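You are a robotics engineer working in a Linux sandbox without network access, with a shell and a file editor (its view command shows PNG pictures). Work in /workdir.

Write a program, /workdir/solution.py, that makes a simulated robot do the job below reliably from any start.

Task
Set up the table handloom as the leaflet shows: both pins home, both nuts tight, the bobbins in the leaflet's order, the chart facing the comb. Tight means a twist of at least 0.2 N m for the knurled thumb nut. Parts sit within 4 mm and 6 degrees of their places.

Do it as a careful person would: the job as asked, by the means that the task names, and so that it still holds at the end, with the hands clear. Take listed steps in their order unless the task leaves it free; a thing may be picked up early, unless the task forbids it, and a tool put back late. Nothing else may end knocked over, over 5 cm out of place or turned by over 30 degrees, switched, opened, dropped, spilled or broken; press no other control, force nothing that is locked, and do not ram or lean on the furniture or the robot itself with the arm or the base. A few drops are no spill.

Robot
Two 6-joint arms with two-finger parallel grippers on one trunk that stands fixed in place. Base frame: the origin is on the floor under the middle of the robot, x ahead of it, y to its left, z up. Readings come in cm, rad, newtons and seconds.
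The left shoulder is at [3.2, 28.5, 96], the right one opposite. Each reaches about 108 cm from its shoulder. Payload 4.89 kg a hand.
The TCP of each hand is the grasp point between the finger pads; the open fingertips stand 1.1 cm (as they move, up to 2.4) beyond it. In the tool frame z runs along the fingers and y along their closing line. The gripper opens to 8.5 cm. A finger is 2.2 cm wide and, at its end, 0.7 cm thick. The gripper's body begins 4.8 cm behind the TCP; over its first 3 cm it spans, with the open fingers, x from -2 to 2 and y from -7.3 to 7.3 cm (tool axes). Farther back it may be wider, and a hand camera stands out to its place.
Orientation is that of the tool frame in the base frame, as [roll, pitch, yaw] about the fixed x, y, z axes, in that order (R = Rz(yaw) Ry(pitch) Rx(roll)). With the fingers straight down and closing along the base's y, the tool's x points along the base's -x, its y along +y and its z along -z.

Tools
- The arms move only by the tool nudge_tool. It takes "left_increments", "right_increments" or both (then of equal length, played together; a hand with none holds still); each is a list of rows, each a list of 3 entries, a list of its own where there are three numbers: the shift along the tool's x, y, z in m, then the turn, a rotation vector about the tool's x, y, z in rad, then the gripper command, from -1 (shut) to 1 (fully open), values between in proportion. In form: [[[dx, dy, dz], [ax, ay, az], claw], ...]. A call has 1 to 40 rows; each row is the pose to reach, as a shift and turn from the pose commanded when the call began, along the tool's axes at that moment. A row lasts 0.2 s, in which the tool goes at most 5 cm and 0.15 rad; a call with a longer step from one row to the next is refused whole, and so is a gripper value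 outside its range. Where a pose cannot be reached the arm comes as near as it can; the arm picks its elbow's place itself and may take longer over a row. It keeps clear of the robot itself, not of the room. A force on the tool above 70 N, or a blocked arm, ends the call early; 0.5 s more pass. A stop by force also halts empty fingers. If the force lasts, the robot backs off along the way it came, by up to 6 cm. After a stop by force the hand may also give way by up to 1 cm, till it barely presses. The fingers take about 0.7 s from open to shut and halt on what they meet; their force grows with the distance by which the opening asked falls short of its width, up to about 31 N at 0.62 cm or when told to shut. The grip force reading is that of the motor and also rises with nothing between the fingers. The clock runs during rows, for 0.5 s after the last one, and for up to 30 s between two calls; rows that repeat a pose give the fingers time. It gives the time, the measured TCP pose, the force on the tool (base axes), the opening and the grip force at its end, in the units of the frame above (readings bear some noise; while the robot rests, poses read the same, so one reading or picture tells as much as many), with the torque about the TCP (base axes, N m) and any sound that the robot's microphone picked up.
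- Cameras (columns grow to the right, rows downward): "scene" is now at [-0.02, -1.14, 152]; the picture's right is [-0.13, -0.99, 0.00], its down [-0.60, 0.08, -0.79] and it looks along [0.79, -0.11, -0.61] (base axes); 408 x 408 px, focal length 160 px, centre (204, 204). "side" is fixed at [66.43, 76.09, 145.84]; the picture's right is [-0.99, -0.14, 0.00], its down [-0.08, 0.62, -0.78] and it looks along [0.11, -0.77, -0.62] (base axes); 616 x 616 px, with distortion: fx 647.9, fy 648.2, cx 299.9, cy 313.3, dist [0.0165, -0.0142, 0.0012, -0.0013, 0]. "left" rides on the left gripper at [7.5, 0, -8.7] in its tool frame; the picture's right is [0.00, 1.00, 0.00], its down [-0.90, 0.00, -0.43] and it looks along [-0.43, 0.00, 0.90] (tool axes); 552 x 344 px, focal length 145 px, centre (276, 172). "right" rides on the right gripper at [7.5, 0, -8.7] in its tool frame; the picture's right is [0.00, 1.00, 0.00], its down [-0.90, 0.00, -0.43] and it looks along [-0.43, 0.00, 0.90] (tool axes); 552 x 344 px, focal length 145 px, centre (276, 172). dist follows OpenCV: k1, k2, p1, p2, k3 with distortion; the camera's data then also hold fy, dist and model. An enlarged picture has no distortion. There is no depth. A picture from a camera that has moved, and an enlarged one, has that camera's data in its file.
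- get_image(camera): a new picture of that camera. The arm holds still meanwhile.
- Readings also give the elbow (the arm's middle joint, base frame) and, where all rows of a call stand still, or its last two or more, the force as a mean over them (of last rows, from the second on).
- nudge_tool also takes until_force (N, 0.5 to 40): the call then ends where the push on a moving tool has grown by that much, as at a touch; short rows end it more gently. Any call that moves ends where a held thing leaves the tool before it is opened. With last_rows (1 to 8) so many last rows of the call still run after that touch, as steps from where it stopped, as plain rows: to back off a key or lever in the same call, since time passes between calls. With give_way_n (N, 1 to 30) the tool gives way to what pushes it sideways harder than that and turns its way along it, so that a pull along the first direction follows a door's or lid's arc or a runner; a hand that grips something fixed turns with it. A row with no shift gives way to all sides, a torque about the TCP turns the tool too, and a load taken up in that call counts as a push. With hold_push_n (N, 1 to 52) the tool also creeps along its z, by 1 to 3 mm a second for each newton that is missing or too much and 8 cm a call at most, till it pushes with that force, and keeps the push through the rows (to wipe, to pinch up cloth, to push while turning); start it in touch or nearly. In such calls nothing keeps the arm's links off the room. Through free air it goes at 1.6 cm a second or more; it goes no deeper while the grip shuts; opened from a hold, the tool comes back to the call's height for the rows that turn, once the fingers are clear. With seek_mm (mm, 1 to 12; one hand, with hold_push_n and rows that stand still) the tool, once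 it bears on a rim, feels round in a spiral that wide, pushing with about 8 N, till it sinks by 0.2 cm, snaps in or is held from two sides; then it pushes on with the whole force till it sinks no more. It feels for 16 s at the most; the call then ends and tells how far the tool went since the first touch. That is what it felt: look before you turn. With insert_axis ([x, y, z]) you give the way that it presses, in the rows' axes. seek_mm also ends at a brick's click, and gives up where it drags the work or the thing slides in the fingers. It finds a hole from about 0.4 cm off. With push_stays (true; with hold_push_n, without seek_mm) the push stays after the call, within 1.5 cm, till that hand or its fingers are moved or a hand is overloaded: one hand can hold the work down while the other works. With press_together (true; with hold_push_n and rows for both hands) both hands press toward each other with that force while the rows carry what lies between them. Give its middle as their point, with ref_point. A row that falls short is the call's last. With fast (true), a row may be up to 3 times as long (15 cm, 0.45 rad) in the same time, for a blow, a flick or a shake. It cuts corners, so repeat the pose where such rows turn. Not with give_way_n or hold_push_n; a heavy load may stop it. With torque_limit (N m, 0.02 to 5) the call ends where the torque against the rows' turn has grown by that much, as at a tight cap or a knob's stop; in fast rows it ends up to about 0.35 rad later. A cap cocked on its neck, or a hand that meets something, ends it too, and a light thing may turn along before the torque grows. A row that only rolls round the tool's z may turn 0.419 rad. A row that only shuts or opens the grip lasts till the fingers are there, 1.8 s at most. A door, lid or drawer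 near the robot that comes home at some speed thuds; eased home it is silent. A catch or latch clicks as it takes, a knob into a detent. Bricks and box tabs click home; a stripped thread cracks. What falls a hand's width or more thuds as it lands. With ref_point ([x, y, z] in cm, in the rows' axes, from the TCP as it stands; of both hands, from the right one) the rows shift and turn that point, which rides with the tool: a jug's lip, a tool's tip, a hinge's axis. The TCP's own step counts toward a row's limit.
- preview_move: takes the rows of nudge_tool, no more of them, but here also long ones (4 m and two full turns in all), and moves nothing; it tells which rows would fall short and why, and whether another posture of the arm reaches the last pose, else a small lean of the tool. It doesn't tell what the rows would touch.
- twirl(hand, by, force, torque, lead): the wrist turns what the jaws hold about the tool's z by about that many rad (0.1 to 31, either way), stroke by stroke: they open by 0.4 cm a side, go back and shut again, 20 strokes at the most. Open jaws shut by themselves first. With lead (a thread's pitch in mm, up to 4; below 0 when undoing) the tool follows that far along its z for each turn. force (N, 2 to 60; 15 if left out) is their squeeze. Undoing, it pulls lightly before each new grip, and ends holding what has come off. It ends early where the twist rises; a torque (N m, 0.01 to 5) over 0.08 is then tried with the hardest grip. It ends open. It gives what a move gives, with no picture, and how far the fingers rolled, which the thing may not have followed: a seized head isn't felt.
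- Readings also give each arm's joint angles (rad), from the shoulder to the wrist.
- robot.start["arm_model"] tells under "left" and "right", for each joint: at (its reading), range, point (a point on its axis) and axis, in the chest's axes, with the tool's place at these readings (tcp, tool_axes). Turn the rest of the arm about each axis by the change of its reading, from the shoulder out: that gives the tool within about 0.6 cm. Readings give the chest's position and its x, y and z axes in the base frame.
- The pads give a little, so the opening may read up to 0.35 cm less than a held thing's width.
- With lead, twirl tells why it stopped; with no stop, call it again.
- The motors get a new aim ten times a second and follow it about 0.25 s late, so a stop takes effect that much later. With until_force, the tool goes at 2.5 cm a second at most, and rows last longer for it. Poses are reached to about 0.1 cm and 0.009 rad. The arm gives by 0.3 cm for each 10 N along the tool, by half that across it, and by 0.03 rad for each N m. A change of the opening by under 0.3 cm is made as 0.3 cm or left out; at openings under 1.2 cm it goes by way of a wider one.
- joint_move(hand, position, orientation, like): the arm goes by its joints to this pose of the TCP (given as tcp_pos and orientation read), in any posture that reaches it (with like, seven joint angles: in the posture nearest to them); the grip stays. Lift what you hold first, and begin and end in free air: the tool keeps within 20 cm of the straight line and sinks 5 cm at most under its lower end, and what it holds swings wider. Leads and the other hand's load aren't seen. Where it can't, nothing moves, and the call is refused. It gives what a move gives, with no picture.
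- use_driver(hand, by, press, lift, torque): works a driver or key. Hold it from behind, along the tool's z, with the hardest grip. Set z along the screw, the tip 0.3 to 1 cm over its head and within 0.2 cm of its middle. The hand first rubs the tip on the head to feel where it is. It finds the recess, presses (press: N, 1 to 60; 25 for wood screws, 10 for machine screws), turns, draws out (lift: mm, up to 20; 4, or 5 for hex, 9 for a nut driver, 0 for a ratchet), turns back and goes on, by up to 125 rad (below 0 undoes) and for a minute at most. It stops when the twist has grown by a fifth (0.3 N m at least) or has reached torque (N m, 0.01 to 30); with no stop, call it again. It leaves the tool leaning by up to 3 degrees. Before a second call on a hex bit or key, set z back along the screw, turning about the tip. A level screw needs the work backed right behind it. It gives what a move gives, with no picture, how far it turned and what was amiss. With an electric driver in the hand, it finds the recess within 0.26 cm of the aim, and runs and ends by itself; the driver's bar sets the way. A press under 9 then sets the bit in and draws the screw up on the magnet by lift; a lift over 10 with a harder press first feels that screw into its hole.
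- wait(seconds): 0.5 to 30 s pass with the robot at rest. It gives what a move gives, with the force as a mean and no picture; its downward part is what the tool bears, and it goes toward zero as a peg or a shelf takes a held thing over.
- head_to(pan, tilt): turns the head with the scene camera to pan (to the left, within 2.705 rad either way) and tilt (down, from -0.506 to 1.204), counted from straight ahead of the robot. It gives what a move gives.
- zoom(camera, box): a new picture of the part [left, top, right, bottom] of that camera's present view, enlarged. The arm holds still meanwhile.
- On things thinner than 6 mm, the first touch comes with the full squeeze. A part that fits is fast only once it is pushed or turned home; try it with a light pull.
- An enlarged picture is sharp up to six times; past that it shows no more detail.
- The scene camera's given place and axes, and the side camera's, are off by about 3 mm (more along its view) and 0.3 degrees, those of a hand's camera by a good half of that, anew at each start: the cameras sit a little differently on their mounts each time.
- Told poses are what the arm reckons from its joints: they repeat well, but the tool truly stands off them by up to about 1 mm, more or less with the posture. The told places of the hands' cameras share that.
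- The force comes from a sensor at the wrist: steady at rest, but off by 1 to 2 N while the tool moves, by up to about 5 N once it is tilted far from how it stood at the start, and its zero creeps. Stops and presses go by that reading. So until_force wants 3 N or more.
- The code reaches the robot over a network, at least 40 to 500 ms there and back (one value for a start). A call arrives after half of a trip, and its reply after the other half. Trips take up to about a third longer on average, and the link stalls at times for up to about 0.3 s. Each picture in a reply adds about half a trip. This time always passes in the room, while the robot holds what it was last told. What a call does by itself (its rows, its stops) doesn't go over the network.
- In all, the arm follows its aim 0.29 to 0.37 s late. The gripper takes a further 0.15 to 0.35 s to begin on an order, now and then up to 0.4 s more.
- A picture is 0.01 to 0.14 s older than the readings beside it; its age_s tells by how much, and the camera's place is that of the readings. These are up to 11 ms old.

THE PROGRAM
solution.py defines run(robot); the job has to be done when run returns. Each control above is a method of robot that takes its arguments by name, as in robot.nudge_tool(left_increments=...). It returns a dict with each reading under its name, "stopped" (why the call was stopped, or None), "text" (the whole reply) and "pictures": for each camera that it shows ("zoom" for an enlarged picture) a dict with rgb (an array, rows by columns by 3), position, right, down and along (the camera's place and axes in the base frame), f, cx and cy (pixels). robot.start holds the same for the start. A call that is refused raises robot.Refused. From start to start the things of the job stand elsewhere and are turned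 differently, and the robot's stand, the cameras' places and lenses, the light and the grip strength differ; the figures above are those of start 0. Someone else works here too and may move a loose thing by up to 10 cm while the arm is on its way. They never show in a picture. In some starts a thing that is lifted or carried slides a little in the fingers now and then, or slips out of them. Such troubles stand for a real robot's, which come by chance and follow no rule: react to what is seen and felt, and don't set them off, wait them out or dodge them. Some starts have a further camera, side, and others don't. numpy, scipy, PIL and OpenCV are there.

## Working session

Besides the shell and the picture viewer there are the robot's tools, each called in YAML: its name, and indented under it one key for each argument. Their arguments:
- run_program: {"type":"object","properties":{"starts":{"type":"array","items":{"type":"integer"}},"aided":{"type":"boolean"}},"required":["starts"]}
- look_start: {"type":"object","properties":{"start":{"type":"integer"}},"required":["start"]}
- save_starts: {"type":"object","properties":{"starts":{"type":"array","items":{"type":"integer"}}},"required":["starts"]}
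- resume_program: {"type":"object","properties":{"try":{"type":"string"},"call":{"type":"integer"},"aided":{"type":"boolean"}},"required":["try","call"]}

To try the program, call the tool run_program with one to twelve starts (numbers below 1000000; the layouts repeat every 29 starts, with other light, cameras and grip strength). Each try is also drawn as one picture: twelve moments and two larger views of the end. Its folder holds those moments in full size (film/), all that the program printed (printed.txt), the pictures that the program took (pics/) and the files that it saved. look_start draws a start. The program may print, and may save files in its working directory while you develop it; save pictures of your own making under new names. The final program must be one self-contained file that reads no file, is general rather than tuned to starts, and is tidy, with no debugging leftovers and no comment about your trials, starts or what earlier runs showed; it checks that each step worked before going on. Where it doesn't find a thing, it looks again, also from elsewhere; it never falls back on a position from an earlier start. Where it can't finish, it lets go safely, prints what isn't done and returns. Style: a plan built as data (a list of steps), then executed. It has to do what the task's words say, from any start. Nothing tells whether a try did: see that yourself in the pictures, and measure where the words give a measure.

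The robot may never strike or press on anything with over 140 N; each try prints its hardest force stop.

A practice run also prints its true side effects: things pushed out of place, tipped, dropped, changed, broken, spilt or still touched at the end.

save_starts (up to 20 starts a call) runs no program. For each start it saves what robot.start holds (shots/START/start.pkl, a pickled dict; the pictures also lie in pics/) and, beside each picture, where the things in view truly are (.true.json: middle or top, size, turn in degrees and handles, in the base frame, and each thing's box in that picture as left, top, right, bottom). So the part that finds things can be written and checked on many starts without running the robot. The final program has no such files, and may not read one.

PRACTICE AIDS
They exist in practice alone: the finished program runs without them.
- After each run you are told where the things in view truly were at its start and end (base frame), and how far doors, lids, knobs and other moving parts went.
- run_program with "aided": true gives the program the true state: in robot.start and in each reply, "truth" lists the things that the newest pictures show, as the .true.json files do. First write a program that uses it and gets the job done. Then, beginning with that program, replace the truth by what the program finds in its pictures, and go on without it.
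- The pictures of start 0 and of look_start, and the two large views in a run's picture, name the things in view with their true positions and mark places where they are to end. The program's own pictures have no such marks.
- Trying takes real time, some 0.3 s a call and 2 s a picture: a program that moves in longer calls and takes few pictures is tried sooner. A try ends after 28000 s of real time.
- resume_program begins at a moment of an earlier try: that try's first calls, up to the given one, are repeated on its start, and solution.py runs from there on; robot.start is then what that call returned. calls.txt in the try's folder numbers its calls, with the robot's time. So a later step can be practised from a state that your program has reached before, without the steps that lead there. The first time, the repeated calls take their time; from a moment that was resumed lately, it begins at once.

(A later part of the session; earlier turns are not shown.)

```bash
cd /workdir; cat src/a_geometry.py src/b_parts.py
```

```text
import functools
import heapq
import itertools
import math
from collections import namedtuple

import cv2
import numpy as np
from scipy.optimize import linear_sum_assignment
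from scipy.spatial import ConvexHull
from scipy.spatial.transform import Rotation

X, Y, Z = np.eye(3)


class Trouble(Exception):
    """Something did not go as planned; the step may be tried again."""


# ---------------------------------------------------------------- rigid motions (cm, degrees)

def rigid(place=(0, 0, 0), axes=np.eye(3)):
    pose = np.eye(4)
    pose[:3, :3], pose[:3, 3] = axes, place
    return pose


def shift(x=0.0, y=0.0, z=0.0):
    return rigid((x, y, z))


def turn(axis, degrees):
    return rigid(axes=Rotation.from_rotvec(unit(axis) * math.radians(degrees)).as_matrix())


def unit(vector):
    return vector / np.maximum(np.linalg.norm(vector, axis=-1, keepdims=True), 1e-12)


def inverse(pose):
    return rigid(-pose[:3, :3].T @ pose[:3, 3], pose[:3, :3].T)


def carry(pose, points):
    return np.asarray(points, float) @ pose[:3, :3].T + pose[:3, 3]


def from_twist(twist):
    return rigid(twist[:3], Rotation.from_rotvec(twist[3:]).as_matrix())


def to_twist(pose):
    return np.r_[pose[:3, 3], Rotation.from_matrix(pose[:3, :3]).as_rotvec()]


def blend(first, second, share):
    return first @ from_twist(share * to_twist(inverse(first) @ second))


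def swing(start, end):
    """The least turn that takes one direction to another."""
    return turn(np.cross(start, end) + 1e-9 * crosswise(unit(start))[0], angle_between(start, end))


def gap_between(first, second):
    """Distance (cm) and angle (degrees) between two poses."""
    twist = to_twist(inverse(first) @ second)
    return np.linalg.norm(twist[:3]), math.degrees(np.linalg.norm(twist[3:]))


def angle_between(first, second):
    return math.degrees(math.acos(np.clip(unit(first) @ unit(second), -1, 1)))


def heading(vector):
    return math.degrees(math.atan2(vector[1], vector[0]))


def crosswise(axis):
    """Two unit vectors square to the axis and to each other."""
    first = unit(np.cross(axis, np.where(np.abs(axis[..., :1]) < 0.8, X, Y)))
    return first, np.cross(axis, first)


# ---------------------------------------------------------------- shapes

class Shape:
    """A rigid thing made of convex pieces, with the edges that a camera can see on it."""

    def __init__(self, spacing=0.3):
        self.spacing = spacing
        self.pieces, self.skin = [], []
        self.creases, self.lines, self.rings = [], [], []

    def along(self, start, end):
        count = max(1, round(np.linalg.norm(end - start) / self.spacing))
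        return start + np.outer((np.arange(count) + 0.5) / count, end - start)

    def solid(self, corners, edged=True):
        hull = ConvexHull(corners)
        self.pieces.append(np.unique(hull.equations.round(5), axis=0))
        self.skin.append(hull.points)
        for face, others in enumerate(hull.neighbors):
            for other in others[others > face]:
                flatness = hull.equations[face, :3] @ hull.equations[other, :3]
                start, end = hull.points[np.intersect1d(hull.simplices[face], hull.simplices[other])]
                if flatness < 0.999:
                    self.skin.append(self.along(start, end)[1::2])
                if edged and flatness < 0.94:
                    self.creases += [np.r_[point, unit(end - start)] for point in self.along(start, end)]
        return self

    def box(self, xs, ys, zs, edged=True):
        return self.solid(list(itertools.product(xs, ys, zs)), edged)

    def slab(self, xs, outline, edged=True):
        """An outline in y and z, drawn out along x."""
        return self.solid([(x, y, z) for x in xs for y, z in outline], edged)

    def line(self, start, end):
        start, end = np.array([start, end], float)
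        self.lines += [np.r_[point, unit(end - start)] for point in self.along(start, end)]

    def loop(self, corners):
        for start, end in itertools.pairwise(corners + corners[:1]):
            self.line(start, end)
        return self

    def circle(self, middle, axis, radius, store=None):
        first, second = crosswise(axis)
        count = max(10, round(2 * math.pi * radius / self.spacing))
        for angle in np.arange(count) * 2 * math.pi / count:
            out = first * math.cos(angle) + second * math.sin(angle)
            (self.lines if store is None else store).append(np.r_[middle + radius * out, np.cross(axis, out)])
        return self

    def round(self, origin, axis, profile, rims=()):
        """A turned piece; the profile lists (place along the axis, radius), rims picks its sharp rows."""
        first, second = crosswise(axis)
        spokes = [first * math.cos(a) + second * math.sin(a) for a in np.arange(12) * math.pi / 6]
        self.solid([origin + at * axis + radius * spoke for at, radius in profile for spoke in spokes], False)
        for start, end in itertools.pairwise(np.array(profile, float)):
            if end[0] - start[0] > 0.25:
                slope = (end[1] - start[1]) / (end[0] - start[0])
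                self.rings += [np.r_[origin + at * axis, axis, radius, slope] for at, radius in self.along(start, end)]
        for row in rims:
            self.circle(origin + profile[row][0] * axis, axis, profile[row][1], self.creases)
        return self

    def finish(self):
        faces = max(len(piece) for piece in self.pieces)
        self.planes = np.array([np.pad(piece, ((0, faces - len(piece)), (0, 0)), 'edge') for piece in self.pieces])
        self.skin = np.vstack(self.skin)
        self.low, self.high = self.skin.min(0), self.skin.max(0)
        self.middle = (self.low + self.high) / 2
        self.reach = np.linalg.norm(self.skin - self.middle, axis=1).max()
        creases = np.reshape(self.creases, (-1, 6))
        first, second = crosswise(creases[:, 3:])
        buried = sum(self.clearance(creases[:, :3] + 0.06 * (first * math.cos(a) + second * math.sin(a))) < 0
                     for a in (np.arange(16) + 0.5) * math.pi / 8)
        self.edges = np.vstack([creases[(buried < 8) | ((buried > 8) & (buried < 15))], np.reshape(self.lines, (-1, 6))])
        self.rings = np.reshape(self.rings, (-1, 8))
        return self

    def clearance(self, points):
        """About how far each point lies outside the shape; below zero inside it."""
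        return (self.planes[..., :3] @ points.T + self.planes[..., 3:]).max(1).min(0)

    def room(self, other, pose, enough):
        """The room, up to enough, between the shape and another that stands at this pose in its frame."""
        middle = carry(pose, other.middle)
        if np.linalg.norm(middle - np.clip(middle, self.low, self.high)) > other.reach + enough:
            return enough
        for body, points in ((self, carry(pose, other.skin)), (other, carry(inverse(pose), self.skin))):
            near = points[((points > body.low - enough) & (points < body.high + enough)).all(1)]
            enough = min(enough, body.clearance(near).min(initial=enough))
        return enough

    def hides(self, points, eye):
        """Which points the shape covers for an eye, all in the shape's own frame."""
        rays = eye - points
        nearest = np.clip(((self.middle - points) * rays).sum(1) / (rays ** 2).sum(1), 0, 1)
        near = np.linalg.norm(points + nearest[:, None] * rays - self.middle, axis=1) < self.reach
        height = self.planes[..., :3] @ points[near].T + self.planes[..., 3:] + 0.015
        rate = self.planes[..., :3] @ rays[near].T + 1e-9
        crossing = -height / rate
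        enter, leave = np.where(rate < 0, crossing, 0).max(1), np.where(rate > 0, crossing, 1).min(1)
        near[near] = (np.maximum(enter, 0) < np.minimum(leave, 1)).any(0)
        return near

    def outline(self, eye):
        """Points and directions of the edges and the round silhouettes seen from the eye."""
        middle, axis, radius, slope = np.split(self.rings, [3, 6, 7], axis=1)
        height = ((eye - middle) * axis).sum(1, keepdims=True)
        across = eye - middle - height * axis
        cosine = (radius + slope * height) / np.linalg.norm(across, axis=1, keepdims=True)
        sine = np.sqrt(np.clip(1 - cosine ** 2, 0, 1))
        found = [self.edges]
        for side in (-1, 1):
            out = cosine * unit(across) + side * sine * np.cross(axis, unit(across))
            found.append(np.hstack([middle + radius * out, unit(axis + slope * out)])[sine[:, 0] > 0.3])
        found = np.vstack(found)
        found = found[~self.hides(found[:, :3], eye)]
        return found[:, :3], found[:, 3:]


# ---------------------------------------------------------------- the kit
# Loom frame: origin under the middle of the base, x to the weaver's right, y to the back, z up.

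POST_X, PLATE_TOP, SOCKET_TOP, SOCKET_FACE, SLOT_TOP, PIN_Z = 10.5, 1.8, 5.2, 2.53, 3.0, 3.4
COMB_Y, CHART_Y = -5.62, 5.62
POST_LENGTH, STUD_LENGTH, HOOK_Y, HOOK_SEATS = 20.0, 2.2, 2.08, (6.2, 11.6, 16.6)
PIN_HEAD, PIN_SHANK = 2.4, 5.6
RAIL_THICKNESS, PEG_LENGTH, PEG_XS = 1.2, 2.4, (-7.5, -4.5, -1.5, 1.5, 4.5, 7.5)
NUT_RADIUS, NUT_HEIGHT, BOBBIN_RADIUS, BOBBIN_HEIGHT = 1.3, 1.8, 1.2, 3.6
SQUARE = ((-1, -1), (1, -1), (1, 1), (-1, 1))


def add_pocket(shape, x, y, inner, wall, foot, top):
    """Four walls round an opening whose mouth is chamfered."""
    outer = np.add(inner, wall)
    for side in (-1, 1):
        cuts = [[(side * near, foot), (side * far, foot), (side * far, top), (side * (near + 0.22), top),
                 (side * near, top - 0.25)] for near, far in zip(inner, outer)]
        shape.solid([(x + a, y + b, z) for a, z in cuts[0] for b in (-outer[1], outer[1])], False)
        shape.solid([(x + a, y + b, z) for b, z in cuts[1] for a in (-inner[0], inner[0])], False)
    for half, z in ((outer, top), (outer, foot), (inner, top - 0.25)):
        shape.loop([(x + a * half[0], y + b * half[1], z) for a, b in SQUARE])
    for a, b in SQUARE:
        shape.line((x + a * outer[0], y + b * outer[1], foot), (x + a * outer[0], y + b * outer[1], top))


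def base_shape():
    shape = Shape(0.4).box((-13.43, 13.43), (-7.14, 7.14), (0.05, PLATE_TOP - 0.05))
    for x in (-POST_X, POST_X):
        add_pocket(shape, x, 0, (0.82, 1.52), 1.0, PLATE_TOP - 0.05, SOCKET_TOP)
        for y in (-SOCKET_FACE, SOCKET_FACE):
            shape.loop([(x + a * 0.46, y, PIN_Z + b * 0.46) for a, b in SQUARE])
    add_pocket(shape, 0, COMB_Y, (1.87, 0.37), 0.5, PLATE_TOP - 0.05, SLOT_TOP)
    add_pocket(shape, 0, CHART_Y, (4.1, 0.26), 0.5, PLATE_TOP - 0.05, SLOT_TOP)
    return shape.finish()


def upright_shape():
    shape = Shape(0.4).box((-0.79, 0.79), (-1.49, 1.49), (0, POST_LENGTH))
    bracket = ((1.49, -1.4), (3.3, -0.6), (3.3, 0), (1.49, 0))
    lip = ((2.66, 0), (3.3, 0), (3.3, 1.3), (3.0, 1.3), (2.66, 0.9))
    for side, z in [(-1, seat) for seat in HOOK_SEATS] + [(1, HOOK_SEATS[1])]:
        for outline in (bracket, lip):
            shape.slab((-0.79, 0.79), [(side * y, z + up) for y, up in outline])
    return shape.round(POST_LENGTH * Z, Z, [(0, 0.29), (STUD_LENGTH - 0.1, 0.29), (STUD_LENGTH, 0.2)], [2]).finish()


def pin_shape():
    """The pin points along y; its origin is in the middle of the head's shoulder."""
    shape = Shape(0.2).box((-0.77, 0.77), (-PIN_HEAD, 0), (-0.77, 0.77))
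    sections = ((0, 0.41), (PIN_SHANK - 0.2, 0.41), (PIN_SHANK, 0.22))
    return shape.solid([(a * half, y, b * half) for y, half in sections for a, b in SQUARE]).finish()


def comb_shape():
    shape = Shape(0.2).box((-1.8, 1.8), (-0.3, 0.3), (0, 3.2))
    return shape.round(0 * Z, Z, [(3.2, 0.6), (4.1, 0.8), (7.75, 0.8), (8.35, 0.5)], [3]).finish()


def chart_shape():
    """The printed face looks along -y."""
    shape = Shape(0.3).box((-3.98, 3.98), (-0.2, 0.2), (0, 10))
    return shape.loop([(-3.5, -0.2, 1.09), (3.5, -0.2, 1.09), (3.5, -0.2, 9.6), (-3.5, -0.2, 9.6)]).finish()


def spindle(shape):
    return shape.round(0 * X, X, [(-11.9, 0.42), (-11.8, 0.5), (11.8, 0.5), (11.9, 0.42)], [0, 3])


def beam_shape():
    profile = [(-9.55, 0.88), (-9.32, 1.1), (9.32, 1.1), (9.55, 0.88)]
    return spindle(Shape(0.3)).round(0 * X, X, profile, [0, 3]).finish()


def rod_shape():
    shape = spindle(Shape(0.3))
    for start in (-9.55, 9.0):
        shape.round(0 * X, X, [(start, 0.9), (start + 0.55, 0.9)], [0, 1])
    return shape.finish()


def rail_shape():
    shape = Shape(0.3).box((-POST_X, POST_X), (-1.27, 1.27), (0, RAIL_THICKNESS))
    for x in (-POST_X, POST_X):
        shape.round(x * X, Z, [(0, 1.55), (RAIL_THICKNESS, 1.55)], [0, 1])
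        shape.circle(x * X + RAIL_THICKNESS * Z, Z, 0.36)
    for x in PEG_XS:
        shape.round(x * X + RAIL_THICKNESS * Z, Z, [(0, 0.3), (PEG_LENGTH - 0.35, 0.3), (PEG_LENGTH, 0.15)], [2])
    return shape.finish()


def nut_shape():
    return Shape(0.15).round(0 * Z, Z, [(0, NUT_RADIUS), (NUT_HEIGHT, NUT_RADIUS)], [0, 1]).finish()


def bobbin_shape():
    shape = Shape(0.2).round(0 * Z, Z, [(0, BOBBIN_RADIUS), (BOBBIN_HEIGHT, BOBBIN_RADIUS)], [0, 1])
    return shape.circle(BOBBIN_HEIGHT * Z, Z, 0.48).circle(0 * Z, Z, 0.48).finish()


TRAY_FLOOR, TRAY_RIM, RACK_TOP = 0.6, 1.4, 1.6


def tray(xs, ys):
    shape = Shape(0.6).box(xs, ys, (0, TRAY_FLOOR), False)
    for side, inward in ((0, 0.5), (1, -0.5)):
        shape.box((xs[side], xs[side] + inward), ys, (0, TRAY_RIM), False)
        shape.box(xs, (ys[side], ys[side] + inward), (0, TRAY_RIM), False)
        for z in (0.1, TRAY_RIM):
            shape.line((xs[side], ys[0] + 2, z), (xs[side], ys[1] - 2, z))
            shape.line((xs[0] + 2, ys[side], z), (xs[1] - 2, ys[side], z))
    return shape


def holder_tray_shape():
    """The tray of the small parts and the uprights; its origin lies under the middle of the row of bobbins."""
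    shape = tray((-13.6, 13), (-10.3, 20.7))
    for x, y, inner, height in ((4.5, 16.23, (0.85, 1.55), 2), (-8.5, 16.23, (0.85, 1.55), 2),
                                (7.5, 7.73, (1.87, 0.37), 1.2), (-6.03, 7.73, (4.1, 0.26), 1.2)):
        add_pocket(shape, x, y, inner, 0.5, TRAY_FLOOR, TRAY_FLOOR + height)
    return shape.finish()


def rack_tray_shape():
    """The tray of the long parts, which lie along y on two bars."""
    shape = tray((-15, 12), (-15.3, 15.3))
    for y in (-6, 6):
        shape.box((-13.6, 10.4), (y - 0.5, y + 0.5), (TRAY_FLOOR, RACK_TOP))
    return shape.finish()


# ---------------------------------------------------------------- how the parts can be held

WIDEST = 8.5
Grip = namedtuple('Grip', 'pose width cost')
Kind = namedtuple('Kind', 'name shape twins keys grips rests')


def fingertip(gap):
    """How far the fingertips stand beyond the TCP."""
    return math.sqrt(5.715 ** 2 - (gap / 2 - 0.49) ** 2) - 3.3


def grips_at(point, closing, width, cost=0.0, depths=(1.0, 0.5), leans=range(0, 360, 15)):
    """Tool poses that shut on a point of a part, from all round the closing line and to several depths."""
    found = []
    for across, lean, (rank, depth) in itertools.product((closing, -closing), leans, enumerate(depths)):
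        ahead = carry(turn(closing, lean), X if closing[2] else -Z)
        axes = np.column_stack([np.cross(across, ahead), across, ahead])
        found.append(Grip(rigid(point, axes) @ shift(z=depth - fingertip(width)), width, cost + 0.3 * rank))
    return found


def spins(axis, step):
    return [turn(axis, angle) for angle in range(0, 360, step)]


def spindle_kind(name, shape, width, depths):
    twins = [end @ spin for end in spins(Z, 180) for spin in spins(X, 15)]
    grips = [grip for x in (0, -3.2, 3.2, -6.5, 6.5)
             for grip in grips_at(x * X, Y, width, abs(x) / 8, depths, (0, -20, 20, -40, 40))]
    return Kind(name, shape, twins, [-11.9 * X, 11.9 * X], grips, [np.eye(4)])


UPRIGHT = Kind('upright', upright_shape(), [np.eye(4)], [0 * Z, POST_LENGTH * Z, 3 * Y],
               grips_at(18.4 * Z, X, 1.6) + grips_at(14 * Z, X, 1.6, 1) + grips_at(19.2 * Z, Y, 3, 1.5)
               + grips_at(14.05 * Z, Y, 3, 1.5) + grips_at(8.85 * Z, Y, 3, 2),
               [np.eye(4), turn(Y, 90), turn(Y, -90)])
PIN = Kind('pin', pin_shape(), spins(Y, 90), [-PIN_HEAD * Y, PIN_SHANK * Y],
           grips_at(-1.2 * Y, X, 1.6, depths=(0.6, 0.3, 0)), [np.eye(4)])
COMB = Kind('comb', comb_shape(), spins(Z, 180), [-1.8 * X, 1.8 * X, 8 * Z],
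            grips_at(6.5 * Z, X, 1.6) + grips_at(6.5 * Z, Y, 1.6, 0.2), [np.eye(4), turn(X, 90)])
CHART = Kind('chart', chart_shape(), [np.eye(4)], [-4 * X, 4 * X, 10 * Z],
             grips_at(8.6 * Z, Y, 0.4) + grips_at((-2.6, 0, 8.6), Y, 0.4, 0.3) + grips_at((2.6, 0, 8.6), Y, 0.4, 0.3),
             [np.eye(4), turn(X, 90), turn(X, -90)])
BEAM = spindle_kind('beam', beam_shape(), 2.2, (0.8, 0.5))
ROD = spindle_kind('rod', rod_shape(), 1.0, (0.8, 0.5))
RAIL = Kind('head rail', rail_shape(), spins(Z, 180), [-POST_X * X, POST_X * X, 3 * Z],
            [grip for x in (0, -3, 3, -6, 6) for grip in grips_at((x, 0, 0.6), Y, 2.54, abs(x) / 6, (0.8, 0.4))],
            [np.eye(4), turn(X, 90), turn(X, 150), turn(X, 180)])
NUT = Kind('nut', nut_shape(), spins(Z, 15), [0 * Z, NUT_HEIGHT * Z],
           grips_at(0.9 * Z, Y, 2.6, depths=(0.5, 0.2, -0.1)), [np.eye(4), turn(X, 90), turn(X, 180)])
BOBBIN = Kind('bobbin', bobbin_shape(), spins(Z, 15), [0 * Z, BOBBIN_HEIGHT * Z],
              grips_at(2.4 * Z, Y, 2.4, depths=(0.9, 0.5)), [np.eye(4), turn(X, 90)])
```

```bash
cd /workdir; cat src/c_vision.py src/d_arm.py
```

```text
# ---------------------------------------------------------------- pictures and model fitting
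# A spread is the doubt in a pose: three shifts (cm) and three turns (degrees), in the axes of its anchor.

ON_TABLE = (0.6, 0.6, 0.08, 0.3, 0.3, 3)
ON_LOOM = (0.06, 0.06, 0.04, 0.5, 0.5, 0.7)
IN_HAND = (0.15, 0.05, 0.15, 0.4, 0.8, 0.5)
STANDING = (0.3, 0.3, 0.1, 0.12, 0.12, 0.5)
ASTRAY = (0.6, 0.6, 0.6, 6, 6, 6)
HAND_CAMERA = (0.15, 0.15, 0.15, 0.2, 0.2, 0.2)
HEAD_CAMERA = (0.4, 0.4, 0.6, 0.35, 0.35, 0.35)


class Body:
    """A pose that fitting may move; it rides on its anchor, if it has one."""

    def __init__(self, pose, spread=ASTRAY, shape=None, name='', kind=None):
        self.shape, self.name, self.kind, self.support = shape, name, kind, 0.0
        self.put(pose, spread)

    @property
    def frame(self):
        return self.anchor.pose if self.anchor else np.eye(4)

    @property
    def pose(self):
        return self.frame @ self.local

    @property
    def middle(self):
        return carry(self.pose, self.shape.middle)

    def put(self, pose, spread, anchor=None, pivot=None):
        self.anchor, self.spread = anchor, np.r_[spread[:3], np.radians(spread[3:])]
        self.pivot = pivot if pivot is not None else self.shape.middle if self.shape else np.zeros(3)
        self.local = self.prior = inverse(self.frame) @ pose

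    def chain(self):
        return [self] + (self.anchor.chain() if self.anchor else [])

    def drift(self):
        return np.r_[carry(self.local, self.pivot) - carry(self.prior, self.pivot),
                     to_twist(self.local @ inverse(self.prior))[3:]]

    def nudge(self, twist):
        pivot = carry(self.local, self.pivot)
        self.local = shift(*pivot) @ from_twist(twist) @ shift(*-pivot) @ self.local


def told_pose(picture):
    axes = np.column_stack([picture['right'], picture['down'], picture['along']])
    return rigid(picture['position'], Rotation.from_matrix(axes).as_matrix())


class Camera:
    """A camera on the head or on a hand; its mount is how it truly sits against its told place."""

    def __init__(self, robot, name, spread, carrier=None):
        picture = robot.start['pictures'][name]
        self.robot, self.name, self.focal = robot, name, picture['f']
        self.size = np.array(np.shape(picture['rgb'])[1::-1])
        self.place, self.mount = Body(np.eye(4)), Body(np.eye(4), spread)
        self.place.put(told_pose(picture), spread, carrier)

    def picture(self, points):
        """An enlarged picture of the part of the view that holds these points."""
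        local, middle = carry(inverse(self.place.pose), points), self.size / 2
        pixels = np.clip(self.focal * local[:, :2] / np.maximum(local[:, 2:], 1) + middle, 0, self.size)
        half = middle * np.clip((np.ptp(pixels, axis=0) / self.size).max(), 1 / 6, 1)
        middle = np.clip((pixels.min(0) + pixels.max(0)) / 2, half, self.size - half)
        box = np.r_[middle - half, middle + half].round().astype(int).tolist()
        return self.robot.zoom(camera=self.name, box=box)['pictures']['zoom']


class View:
    """A picture, its camera's mount, and the robot's own limbs as they stood in it."""

    def __init__(self, picture, mount, limbs):
        self.told, self.mount, self.limbs = told_pose(picture), mount, limbs
        self.focal, self.centre = picture['f'], np.array([picture['cx'], picture['cy']]) - 0.5
        self.rgb = np.asarray(picture['rgb'])[..., :3]
        self.size = np.array(self.rgb.shape[1::-1])
        self.tone = cv2.GaussianBlur(np.sqrt(self.rgb.astype(np.float32) + 6), (0, 0), 0.8)

    @property
    def pose(self):
        return self.told @ self.mount.pose

    def project(self, points):
        pose = self.pose
        local = (points - pose[:3, 3]) @ pose[:3, :3]
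        return self.focal * local[..., :2] / np.maximum(local[..., 2:], 0.5) + self.centre

    def inside(self, pixels, border=3):
        return ((pixels > border) & (pixels < self.size - 1 - border)).all(-1)

    def sample(self, image, pixels):
        grid = pixels.reshape(len(pixels), -1, 2).astype(np.float32)
        values = cv2.remap(image, grid, None, cv2.INTER_LINEAR, borderMode=cv2.BORDER_REPLICATE)
        return values.reshape(pixels.shape[:-1] + (-1,))

    def uncovered(self, points, others):
        free = self.inside(self.project(points))
        for shape, pose in self.limbs + [(other.shape, other.pose) for other in others]:
            back = inverse(pose)
            free[free] = ~shape.hides(carry(back, points[free]), carry(back, self.pose[:3, 3]))
        return free

    def outline(self, shape, pose):
        """The shape's edge points (own frame) that face the camera, and their normals in the picture."""
        eye = self.pose[:3, 3]
        points, directions = shape.outline(carry(inverse(pose), eye))
        step = self.project(carry(pose, points + 0.01 * directions)) - self.project(carry(pose, points))
        keep = np.linalg.norm(step, axis=1) * np.linalg.norm(carry(pose, points) - eye, axis=1) > 0.002 * self.focal
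        return points[keep], unit(step[keep])[:, ::-1] * (1, -1)

    def edges_near(self, pixels, normals, span):
        """Offsets along each normal (pixels) and strengths of the four clearest edges within the span."""
        steps = np.arange(-math.ceil(span) - 2, math.ceil(span) + 3)
        line = pixels[:, None] + steps[None, :, None] * normals[:, None]
        beside = normals[:, None, ::-1] * (1, -1)
        profile = sum(self.sample(self.tone, line + offset * beside) for offset in (-1.5, 0, 1.5)) / 3
        slope = np.linalg.norm(profile[:, 2:] - profile[:, :-2], axis=2) / 2
        before, middle, after = slope[:, :-2], slope[:, 1:-1], slope[:, 2:]
        peaks = np.where((middle >= before) & (middle > after), middle, 0)
        offsets = steps[2:-2] + 0.5 * (before - after) / np.minimum(before - 2 * middle + after, -1e-6)
        best = np.argsort(-peaks, axis=1)[:, :4]
        return np.take_along_axis(offsets, best, 1), np.take_along_axis(peaks, best, 1)


def rarity(normals):
    """Weights that let a thing's few short edges count beside its many long ones."""
    return 1 / (((normals @ normals.T) ** 8).sum(1) + 8)


class Sighting:
    """The edges of one thing in one view, matched to edges of the picture."""

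    FAINT = 0.3

    def __init__(self, view, thing, others):
        self.view, self.thing = view, thing
        points, normals = view.outline(thing.shape, thing.pose)
        keep = view.uncovered(carry(thing.pose, points), [other for other in others if other is not thing])
        self.points, self.normals = points[keep], normals[keep]
        self.scale = view.focal / np.linalg.norm(carry(thing.pose, self.points) - view.pose[:3, 3], axis=1)

    def match(self, slack):
        self.pixels = self.view.project(carry(self.thing.pose, self.points))
        self.width = np.maximum(slack * self.scale, 1.0)
        self.offsets, strength = self.view.edges_near(self.pixels, self.normals, min(2.5 * self.width.max(), 60))
        self.trust = strength ** 2 / (strength ** 2 + self.FAINT ** 2)

    def misses(self):
        """For each edge point: how far the picture's edge lies off (pixels) and how well it fits."""
        moved = ((self.view.project(carry(self.thing.pose, self.points)) - self.pixels) * self.normals).sum(1)
        miss = self.offsets - moved[:, None]
        weight = self.trust * np.exp(-0.5 * (miss / self.width[:, None]) ** 2)
        share = weight ** 2 / (np.sum(weight ** 2, axis=1, keepdims=True) + 1e-12)
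        return (share * miss).sum(1), weight.max(1)

    def slopes(self, free):
        """How the edge points move along their normals for a twist of each free body."""
        camera, points = self.view.pose, carry(self.thing.pose, self.points)
        local = carry(inverse(camera), points)
        lateral = (self.normals * local[:, :2]).sum(1) / local[:, 2]
        pull = self.view.focal / local[:, 2:] * np.column_stack([self.normals, -lateral]) @ camera[:3, :3].T
        movers = [(body, 1, body.frame, carry(body.pose, body.pivot)) for body in self.thing.chain()]
        slopes = np.zeros((len(points), len(free), 6))
        for body, sign, frame, pivot in movers + [(self.view.mount, -1, self.view.told, camera[:3, 3])]:
            if body in free:
                slopes[:, free.index(body)] = sign * np.hstack([pull @ frame[:3, :3],
                                                                np.cross(points - pivot, pull) @ frame[:3, :3]])
        return slopes.reshape(len(points), -1)


def adjust(free, seen, views, others, slacks=(0.3, 0.15, 0.08, 0.04)):
    """Moves the free bodies till the edges of the seen things lie on those of the pictures.

    Each seen thing's support is then the share of its edges that the pictures bear out."""
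    for body in free:
        body.prior = body.prior if body.anchor else body.local
    stiffness = np.concatenate([body.spread for body in free]) ** -2
    for stage, slack in enumerate(slacks):
        if stage % 2 == 0:
            sightings = [Sighting(view, thing, others) for thing in seen for view in views]
            sightings = [sighting for sighting in sightings if len(sighting.points)]
        for sighting in sightings:
            sighting.match(slack)
        for _ in range(4):
            matrix, vector = np.diag(stiffness), -stiffness * np.concatenate([body.drift() for body in free])
            for sighting in sightings:
                (miss, weight), slopes = sighting.misses(), sighting.slopes(free)
                weighted = slopes.T * weight / ((0.1 * sighting.scale) ** 2 + 2)
                matrix, vector = matrix + weighted @ slopes, vector + weighted @ miss
            for body, twist in zip(free, np.linalg.solve(matrix, vector).reshape(-1, 6)):
                body.nudge(twist)
    for thing in seen:
        own = [(rarity(each.normals), each.misses()[1]) for each in sightings if each.thing is thing]
        thing.support = sum(share @ weight for share, weight in own) / (sum(share.sum() for share, _ in own) + 0.2)
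    return sightings


# ---------------------------------------------------------------- the arms

DOWN = rigid(axes=np.diag([-1.0, 1.0, -1.0]))
LENS = rigid((7.5, 0, -8.7), np.array([[0, -0.902, -0.431], [1, 0, 0], [0, -0.431, 0.902]]))
UPPER_ARM, FOREARM, WRIST_ASIDE, WRIST_LINK, HAND_LENGTH = 42.5, 39.2, 13.4, 10.0, 24.2
Posture = namedtuple('Posture', 'elbow pitch sway roll forearm wrist')


def tool_axes(yaw=0.0, lean=0.0):
    """Fingers down with the camera toward the robot, then leant to point ahead and turned to the left."""
    return turn(Z, yaw) @ turn(Y, -lean) @ DOWN


@functools.cache
def hand_shape(gap):
    half, tip, crank = gap / 2, fingertip(gap), 0.8 * (1 - gap / WIDEST) - 0.12
    knee = np.array([3.7, -8.4]) + 3.17 * np.array([math.cos(crank), math.sin(crank)])
    pad = [(half, tip), (half + 0.7, tip), (half + 0.7, tip - 3.75), (half, tip - 3.75)]
    backing = [(half + 0.7, tip - 0.4), (half + 1.25, tip - 0.8), (half + 1.3, tip - 3.75), (half + 0.7, tip - 3.75)]
    linkage = [(half + 0.1, tip - 3.75), (half + 1.4, tip - 3.7), (half + 3.2, tip - 4.7), knee + (0.1, 0.3),
               knee - (0.1, 0.6), (3, -9.5), (0.6, -7.8)]
    shape = Shape(0.3).box((-1.9, 1.9), (-3.9, 3.9), (-10, -4.8), False)
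    for side, (wide, outline) in itertools.product((-1, 1), ((1.1, pad), (0.75, backing), (1.95, linkage))):
        shape.slab((-wide, wide), [(side * y, z) for y, z in outline], False)
    shape.solid(carry(LENS, list(itertools.product((-1.5, 1.5), (-1.5, 1.5), (-2.8, -0.6)))), False)
    shape.box((3.5, 7), (-1, 1), (-12.5, -9.6), False).box((-5.5, -3), (-2.2, 2.2), (-12.4, -8), False)
    shape.spacing = 1.0
    return shape.round(0 * Z, Z, [(-20, 3.9), (-8.5, 3.9)]).round(0 * Z, Z, [(-31, 5), (-20, 4.5)]).finish()


FOREARM_SHAPE = Shape(2).round(0 * Z, Z, [(-6, 6.5), (FOREARM + 4, 5)]).finish()
WRIST_SHAPE = (Shape(2).round(0 * Z, Z, [(-WRIST_LINK - 6, 5), (0, 5)])
               .round(-WRIST_LINK * Z, Y, [(-WRIST_ASIDE - 5, 5), (0, 5)]).finish())


class Arm:
    """One arm: its readings, its reach, its moves and its camera."""

    def __init__(self, robot, name, side):
        self.robot, self.name, self.side = robot, name, side
        self.root = np.array([6.0, 42.0 * side, 96.0])
        self.hand, self.load, self.claw = Body(np.eye(4)), None, 1.0
        self.read(robot.start)
        self.camera = Camera(robot, name, HAND_CAMERA, self.hand)

    @property
    def pose(self):
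        return self.hand.local

    def read(self, reply):
        axes = Rotation.from_euler('xyz', reply[f'{self.name}_orientation']).as_matrix()
        self.hand.local = rigid(reply[f'{self.name}_tcp_pos'], axes)
        self.gap = float(np.clip(reply[f'{self.name}_finger_gap'], 0, WIDEST))
        self.force = np.array(reply.get(f'{self.name}_mean force', reply[f'{self.name}_contact_force']))
        self.torque = np.array(reply[f'{self.name}_wrist_torque'])
        self.stopped = reply.get('stopped')
        return reply

    def posture(self, tool):
        """The elbow-up posture that gives a tool pose, or None if it lies too near a limit."""
        centre = tool[:3, 3] - HAND_LENGTH * tool[:3, 2] - self.root
        radius = math.hypot(centre[0], centre[1])
        if radius < 2 * WRIST_ASIDE:
            return None
        bearing = math.atan2(centre[1], centre[0]) + self.side * math.asin(WRIST_ASIDE / radius)
        plane = np.array([[math.cos(bearing), math.sin(bearing), 0], [-math.sin(bearing), math.cos(bearing), 0], Z])
        (out, _, up), axes = plane @ centre, plane @ tool[:3, :3]
        slant = math.atan2(-axes[2, 2], axes[0, 2]) % (2 * math.pi)
        link = np.array([math.sin(slant), 0, math.cos(slant)])
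        out, up = out - WRIST_LINK * link[0], up - WRIST_LINK * link[2]
        elbow = math.acos(np.clip((out ** 2 + up ** 2 - UPPER_ARM ** 2 - FOREARM ** 2) / (2 * UPPER_ARM * FOREARM), -1, 1))
        lift = math.atan2(out, up) - math.atan2(FOREARM * math.sin(elbow), UPPER_ARM + FOREARM * math.cos(elbow))
        pitch = (lift + elbow + math.pi - slant) % (2 * math.pi) - math.pi / 2
        sway, roll = math.asin(np.clip(axes[1, 2], -1, 1)), self.side * math.atan2(-link @ axes[:, 1], -link @ axes[:, 0])
        if not (0.28 < elbow < 2.6 and -0.9 < pitch < 3.6 and abs(sway) < 1.25 and abs(roll) < 2.9):
            return None
        frame = rigid(self.root, plane.T)
        forearm = frame @ shift(UPPER_ARM * math.sin(lift), 0, UPPER_ARM * math.cos(lift)) @ turn(Y, math.degrees(lift + elbow))
        across = -self.side * Y
        wrist = frame @ rigid(plane @ centre, np.column_stack([np.cross(across, link), across, link]))
        return Posture(elbow, pitch, sway, roll, forearm, wrist)

    def limbs(self, tool=None, gap=None):
        """The shapes and poses of the hand, wrist and forearm."""
        tool = self.pose if tool is None else tool
        posture = self.posture(tool)
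        links = [(WRIST_SHAPE, posture.wrist), (FOREARM_SHAPE, posture.forearm)] if posture else []
        return [(hand_shape(round(5 * (self.gap if gap is None else gap)) / 5), tool)] + links

    def move(self, waypoints, pace=4.0, rest=0, **options):
        """Goes through tool poses, easing in and out of each, at most pace cm a row."""
        poses, base = [], self.pose
        for start, end in itertools.pairwise([base] + list(waypoints)):
            distance, angle = gap_between(start, end)
            count = math.ceil(1.5 * max(distance / pace, angle / 7.5, 0.1))
            poses += [blend(start, end, share ** 2 * (3 - 2 * share)) for share in np.arange(1, count + 1) / count]
        poses += poses[-1:] * rest
        while poses:
            twists = [to_twist(inverse(base) @ pose) for pose in poses[:40]]
            twists = list(itertools.takewhile(lambda twist: np.linalg.norm(twist[3:]) < 2.8, twists))
            rows = [[(twist[:3] / 100).tolist(), twist[3:].tolist(), self.claw] for twist in twists]
            reply = self.read(self.robot.nudge_tool(**{f'{self.name}_increments': rows}, **options))
            base, poses = poses[len(rows) - 1], [] if self.stopped else poses[len(rows):]
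        return reply

    def set_gap(self, gap):
        self.claw = min(2 * gap / WIDEST - 1, 1.0)
        self.move([self.pose], rest=3)
```

```bash
cd /workdir; cat src/e_bench.py src/g_steps.py
```

```text
# ---------------------------------------------------------------- the bench: what is where, and ways through it

TABLE_TOP = 74.0
OPENING, AMPLE = 1.4, 0.6
BACK_OFF, LOOK_OFF = shift(z=-3), shift(-2.5, 0, -6)
EASY_AIM = tool_axes(lean=15)[:3, 2]
CUBE = np.array(list(itertools.product((-1, 1), repeat=3)))
ROOM_SHAPE = Shape(50).box((30, 160), (-110, 110), (-8, 0), False).box((106, 160), (-110, 110), (50, 90), False).finish()


def cheapest(options, surcharge):
    """Of (cost, option) pairs, the one whose cost and surcharge together are about the least."""
    best = (math.inf, None)
    for cost, option in sorted(options, key=lambda pair: pair[0]):
        if cost + 0.15 >= best[0]:
            break
        best = min(best, (cost + surcharge(option), option), key=lambda pair: pair[0])
    return best


def stride(start, end):
    distance, angle = gap_between(start, end)
    return math.hypot(distance, angle / 5)


def gates(arm, tool):
    """Poses above a tool pose, drawn back toward the shoulder, and leant or turned for a longer reach."""
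    outward = unit((tool[:3, 3] - arm.root) * (1, 1, 0))
    axes = rigid(axes=tool[:3, :3])
    leanings = [axes, turn(np.cross(outward, Z), 20) @ axes, tool_axes(heading(outward), 25)]
    return [tool @ shift(z=-back) for back in (6, 14)] + [
        shift(*tool[:3, 3] + rise * Z - pull * outward) @ leaning
        for rise, pull, leaning in itertools.product((5, 11, 18, 26), (0, 12), leanings)]


class Bench:
    """The two arms and everything that has been found on the table."""

    def __init__(self, robot):
        self.robot = robot
        self.arms = [Arm(robot, 'left', 1), Arm(robot, 'right', -1)]
        self.head = Camera(robot, 'scene', HEAD_CAMERA)
        self.surroundings = Body(shift(z=TABLE_TOP), shape=ROOM_SHAPE, name='table and shelf')
        self.things, self.loom = [], {}

    @property
    def base(self):
        return self.loom['base']

    def other(self, arm):
        return self.arms[arm is self.arms[0]]

    def holder(self, part):
        return next((arm for arm in self.arms if arm.load is part), None)

    def obstacles(self, arm, part=None):
        things = [self.surroundings] + [thing for thing in self.things if thing is not part]
        return [(thing.shape, thing.pose) for thing in things] + self.other(arm).limbs()

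    @staticmethod
    def room(movers, obstacles, enough):
        for shape, pose in movers:
            back = inverse(pose)
            for other, place in obstacles:
                enough = shape.room(other, back @ place, enough)
        return enough

    def route(self, arm, target, margin):
        """The shortest clear way to a tool pose through gates above both ends, or None.

        The room that is asked for grows to the margin with the distance from the ends."""
        ends, obstacles = [arm.pose, target], self.obstacles(arm, arm.load)

        def is_free(tool):
            load = [(arm.load.shape, tool @ arm.load.local)] if arm.load else []
            need = min(margin, 0.25 * min(gap_between(tool, end)[0] for end in ends) - 0.15)
            return self.room(arm.limbs(tool) + load, obstacles, need) >= need

        def is_clear(start, end):
            tools = [blend(start, end, share) for share in np.linspace(0, 1, 2 + int(stride(start, end) / 1.5))]
            postures = [arm.posture(tool) for tool in tools[1:]]
            return (all(postures) and all(abs(one.roll - two.roll) < 1 for one, two in itertools.pairwise(postures))
                    and all(map(is_free, tools[:0:-4])) and all(map(is_free, tools[1:])))

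        nodes = ends + [gate for end in ends for gate in gates(arm, end) if arm.posture(gate) and is_free(gate)]
        queue, routes = [(0.0, 0.0, 0, 0)], {}
        while queue and 1 not in routes:
            _, spent, node, before = heapq.heappop(queue)
            if node not in routes and (node == 0 or is_clear(nodes[before], nodes[node])):
                routes[node] = routes[before] + [nodes[node]] if node else []
                for onward in set(range(len(nodes))) - set(routes):
                    cost = spent + stride(nodes[node], nodes[onward]) + 3
                    heapq.heappush(queue, (cost + 1.5 * stride(nodes[onward], target), cost, onward, node))
        return routes.get(1)

    def travel(self, arm, target):
        route = self.route(arm, target, 1.8) or self.route(arm, target, 0.7)
        if not route:
            raise Trouble(f'the {arm.name} hand has no clear way')
        arm.move(route)
        if not arm.stopped and gap_between(arm.pose, target)[0] > 0.25:
            print('settle', arm.pose[:3, 3] - target[:3, 3])
            arm.move([target], pace=1.0)
        if gap_between(arm.pose, target)[0] > 0.6:
            raise Trouble(f'the {arm.name} hand did not arrive ({arm.stopped})')

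    def lookout(self, arm):
        """Where an idle hand waits, with its camera on the loom."""
        x, y = self.base.pose[:2, 3]
        return shift(x - 17, y + 40 * arm.side, TABLE_TOP + 32) @ turn(X, -30 * arm.side) @ tool_axes(lean=15)

    def park(self, arm):
        if gap_between(arm.pose, self.lookout(arm))[0] > 3:
            self.travel(arm, self.lookout(arm))

    def limbs(self):
        return [limb for arm in self.arms for limb in arm.limbs()]

    def look(self, arm, regions):
        """Pictures of each region by the working hand's camera."""
        return [View(arm.camera.picture(region), arm.camera.mount, self.limbs()) for region in regions]

    def watch(self, arm, region):
        """Pictures of a region by the idle hand's camera and the head's, with mounts that a fit may shift."""
        return [View(camera.picture(region), Body(camera.mount.pose, HAND_CAMERA), self.limbs())
                for camera in (self.other(arm).camera, self.head)]


def around(points, margin):
    return (np.reshape(points, (-1, 1, 3)) + margin * CUBE).reshape(-1, 3)


def extent(thing, margin):
    return around(carry(thing.pose, thing.shape.middle + CUBE * (thing.shape.high - thing.shape.middle)), margin)


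class Stop:
    """A pose in which a part is taken or left, and the offsets by which it comes there."""

    def __init__(self, bench, part, pose, way=(3 * Z,), plumb=False, blockers=()):
        self.bench, self.part, self.pose, self.way = bench, part, pose, way
        self.plumb, self.blockers, self.known = plumb, list(blockers), {}
        self.poses = pose @ np.array(part.kind.twins)

    def awkwardness(self, grip):
        """For each way round that the part may lie, how far the tool is from hanging easily."""
        tools = self.poses @ grip.pose
        lean = np.arccos(np.clip(tools[:, :3, 2] @ EASY_AIM, -1, 1))
        return np.where(self.plumb & (tools[:, 2, 2] > -0.995), np.inf, (lean / 0.7) ** 2 + 0.4 * (1 + tools[:, 0, 0]))

    def hindrance(self, arm, grip, pose):
        tool, opened = pose @ grip.pose, grip.width + OPENING
        stations = [(tool @ offset, opened, [(self.part.shape, pose)]) for offset in (np.eye(4), BACK_OFF, LOOK_OFF)]
        stations += [(shift(*offset) @ tool, grip.width, []) for offset in [0 * Z, *self.way]]
        postures = [arm.posture(station[0]) for station in stations]
        if not all(postures):
            return math.inf
        obstacles, room = self.bench.obstacles(arm, self.part)[:-3] + self.blockers, AMPLE
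        for station, gap, part in stations:
            room = self.bench.room(arm.limbs(station, gap), obstacles + part, room)
            if room < 0.1:
                return math.inf
        return 2 * (AMPLE - room) + max(2 * max(0.8 - posture.elbow, 0) + 2 * max(abs(posture.sway) - 0.8, 0)
                                        + max(abs(posture.roll) - 2.2, 0) for posture in postures)

    def best(self, arm, grip):
        """The cost of this grip here, and the part's pose that goes with it."""
        key = (arm.name, grip.pose.tobytes())
            self.known[key] = cheapest(zip(self.awkwardness(grip), self.poses), lambda pose: self.hindrance(arm, grip, pose))


def best_hold(holds, stops):
    """Of (arm, grip) pairs, the easiest one that serves at all these stops, or None."""
    def surcharge(hold):
        total = 0.0
        for stop in stops:
            total += stop.best(*hold)[0] - stop.awkwardness(hold[1]).min() if total < math.inf else 0
        return total

    return cheapest([(hold[1].cost + sum(stop.awkwardness(hold[1]).min() for stop in stops), hold) for hold in holds],
                    surcharge)[1]


# ---------------------------------------------------------------- the loom's seats

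Seat = namedtuple('Seat', 'name kind marks way')
SIDES = {'left': -POST_X, 'right': POST_X}


def on_uprights(y, z):
    return [(f'{side} upright', (0, y, z)) for side in SIDES]


def from_above(depth):
    return [(0, 0, depth + 1.6), (0, 0, depth + 0.3)]


def over_hook(side):
    return [(0, 2.2 * side, 3.0), (0, 0.6 * side, 2.2), (0, 0.25 * side, 1.7), (0, 0.05 * side, 0.6)]


def seat_pose(bench, seat):
    """Where the part belongs, by the places of the parts that bear it."""
    marks = np.array([carry(bench.loom[host].pose, point) for host, point in seat.marks])
    axes = rigid(axes=bench.base.pose[:3, :3])
    if len(marks) > 1:
        axes = swing(axes[:3, 0], marks[1] - marks[0]) @ axes
    return shift(*marks.mean(0)) @ axes


def seat_stop(bench, seat, part):
    way = carry(rigid(axes=bench.base.pose[:3, :3]), seat.way)
    return Stop(bench, part, seat_pose(bench, seat), way, plumb=seat.kind is NUT)


def misplacement(kind, pose, goal):
    """How far the part's ends lie from where they belong, whichever way round it lies."""
    return min(np.linalg.norm(carry(pose @ twin, kind.keys) - carry(goal, kind.keys), axis=1).max() for twin in kind.twins)


# ---------------------------------------------------------------- taking and leaving parts

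def pick(bench, arm, grip, source):
    part = source.part
    twin = inverse(part.pose) @ source.best(arm, grip)[1]
    bench.park(bench.other(arm))
    bench.travel(arm, part.pose @ twin @ grip.pose @ LOOK_OFF)
    arm.set_gap(grip.width + OPENING)
    part.put(part.pose, ON_TABLE)
    adjust([part], [part], bench.look(arm, [extent(part, 1.5)]), bench.things)
    tool = part.pose @ twin @ grip.pose
    arm.move([tool @ BACK_OFF])
    arm.move([tool], pace=0.5, until_force=5)
    if gap_between(arm.pose, tool)[0] > 0.3:
        raise Trouble(f'the fingers met something on the way to the {part.name}')
    miss = to_twist(inverse(arm.pose) @ tool) * (1, 0, 1, 0, 1, 0)
    arm.set_gap(0)
    if abs(arm.gap - grip.width) > 0.35:
        raise Trouble(f'the fingers missed the {part.name}')
    part.put(arm.pose @ from_twist(miss) @ inverse(grip.pose), IN_HAND, arm.hand, carry(grip.pose, 1.5 * Z))
    arm.load = part
    arm.move([shift(*offset) @ arm.pose for offset in source.way[::-1]], pace=1.0)


def sight_seat(bench, arm, seat, part, regions):
    """Fits the part and the parts that bear it to new pictures from both hands."""
    hosts = [bench.loom[host] for host, _ in seat.marks]
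    free = list(dict.fromkeys([bench.base, part] + hosts))
    watched = bench.watch(arm, np.vstack(regions + [extent(part, 1), extent(bench.base, 0)]))
    adjust(free + [view.mount for view in watched], list(dict.fromkeys(free + list(bench.loom.values()))),
           bench.look(arm, regions) + watched, bench.things)


def line_up(bench, arm, seat, twin):
    """Brings the held part over its seat and gives the tool pose in which it is home."""
    part = arm.load

    def home():
        return seat_pose(bench, seat) @ twin @ inverse(part.local)

    hover = shift(*seat_stop(bench, seat, part).way[0])
    bench.travel(arm, hover @ home())
    for _ in range(3):
        marks = [carry(bench.loom[host].pose, point) for host, point in seat.marks]
        sight_seat(bench, arm, seat, part, [around([mark, carry(hover, mark)], 2.5) for mark in marks])
        distance, angle = gap_between(arm.pose, hover @ home())
        if distance < 0.35 and angle < 1.5:
            break
        arm.move([shift(z=0.5) @ hover @ home(), hover @ home()], pace=1.0)
    return home()


def let_go(bench, arm):
    arm.set_gap(arm.gap + OPENING)
    arm.load = None
    arm.move([arm.pose @ BACK_OFF, arm.pose @ LOOK_OFF], pace=1.5)


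def install(bench, seat):
    spare = [thing for thing in bench.things if thing.kind is seat.kind and thing not in bench.loom.values()]
    part = min(spare, key=lambda thing: np.linalg.norm(thing.middle - seat_pose(bench, seat)[:3, 3]))
    source, goal = Stop(bench, part, part.pose), seat_stop(bench, seat, part)
    hold = best_hold([(arm, grip) for arm in bench.arms for grip in part.kind.grips], [source, goal])
    if not hold:
        raise Trouble(f'no grip takes the {seat.name} to its seat')
    arm, grip = hold
    twin = inverse(goal.pose) @ goal.best(arm, grip)[1]
    pick(bench, arm, grip, source)
    home = line_up(bench, arm, seat, twin)
    way = [shift(*offset) @ home for offset in goal.way]
    inward = -unit(goal.way[-1])
    arm.move(way[1:] + [shift(*0.12 * inward) @ home], pace=0.5, until_force=5)
    short = (home[:3, 3] - arm.pose[:3, 3]) @ inward
    print('short', short)
    if short > 0.25:
        raise Trouble(f'the {seat.name} did not go in')
    part.put(seat_pose(bench, seat), ON_LOOM, bench.base, np.zeros(3))
    bench.loom[seat.name] = part
    let_go(bench, arm)
    sight_seat(bench, arm, seat, part, [extent(part, 2)])
    print('misplaced', misplacement(part.kind, part.pose, seat_pose(bench, seat)))


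SEATS = [
    *(Seat(f'{side} upright', UPRIGHT, [('base', (x, 0, PLATE_TOP))], from_above(SOCKET_TOP - PLATE_TOP)) for side, x in SIDES.items()),
    *(Seat(f'{side} pin', PIN, [('base', (x, -SOCKET_FACE, PIN_Z))], [(0, -PIN_SHANK - 1.2, 0), (0, -PIN_SHANK - 0.3, 0)]) for side, x in SIDES.items()),
    Seat('comb', COMB, [('base', (0, COMB_Y, PLATE_TOP))], from_above(SLOT_TOP - PLATE_TOP)),
    Seat('chart', CHART, [('base', (0, CHART_Y, PLATE_TOP))], from_above(SLOT_TOP - PLATE_TOP)),
    Seat('lower beam', BEAM, on_uprights(-HOOK_Y, HOOK_SEATS[0] + 0.5), [(0, -2.8, 4.2), (0, -2.0, 3.0), (0, -0.8, 2.2), (0, -0.25, 1.8), (0, -0.05, 0.6)]),
    Seat('front rod', ROD, on_uprights(-HOOK_Y, HOOK_SEATS[1] + 0.5), [(0, -2.6, 2.6), (0, -0.8, 2.1), (0, -0.25, 1.7), (0, -0.05, 0.6)]),
    Seat('back rod', ROD, on_uprights(HOOK_Y, HOOK_SEATS[1] + 0.5), over_hook(1)),
    Seat('upper beam', BEAM, on_uprights(-HOOK_Y, HOOK_SEATS[2] + 0.5), over_hook(-1)),
    Seat('head rail', RAIL, on_uprights(0, POST_LENGTH), from_above(STUD_LENGTH)),
]
```

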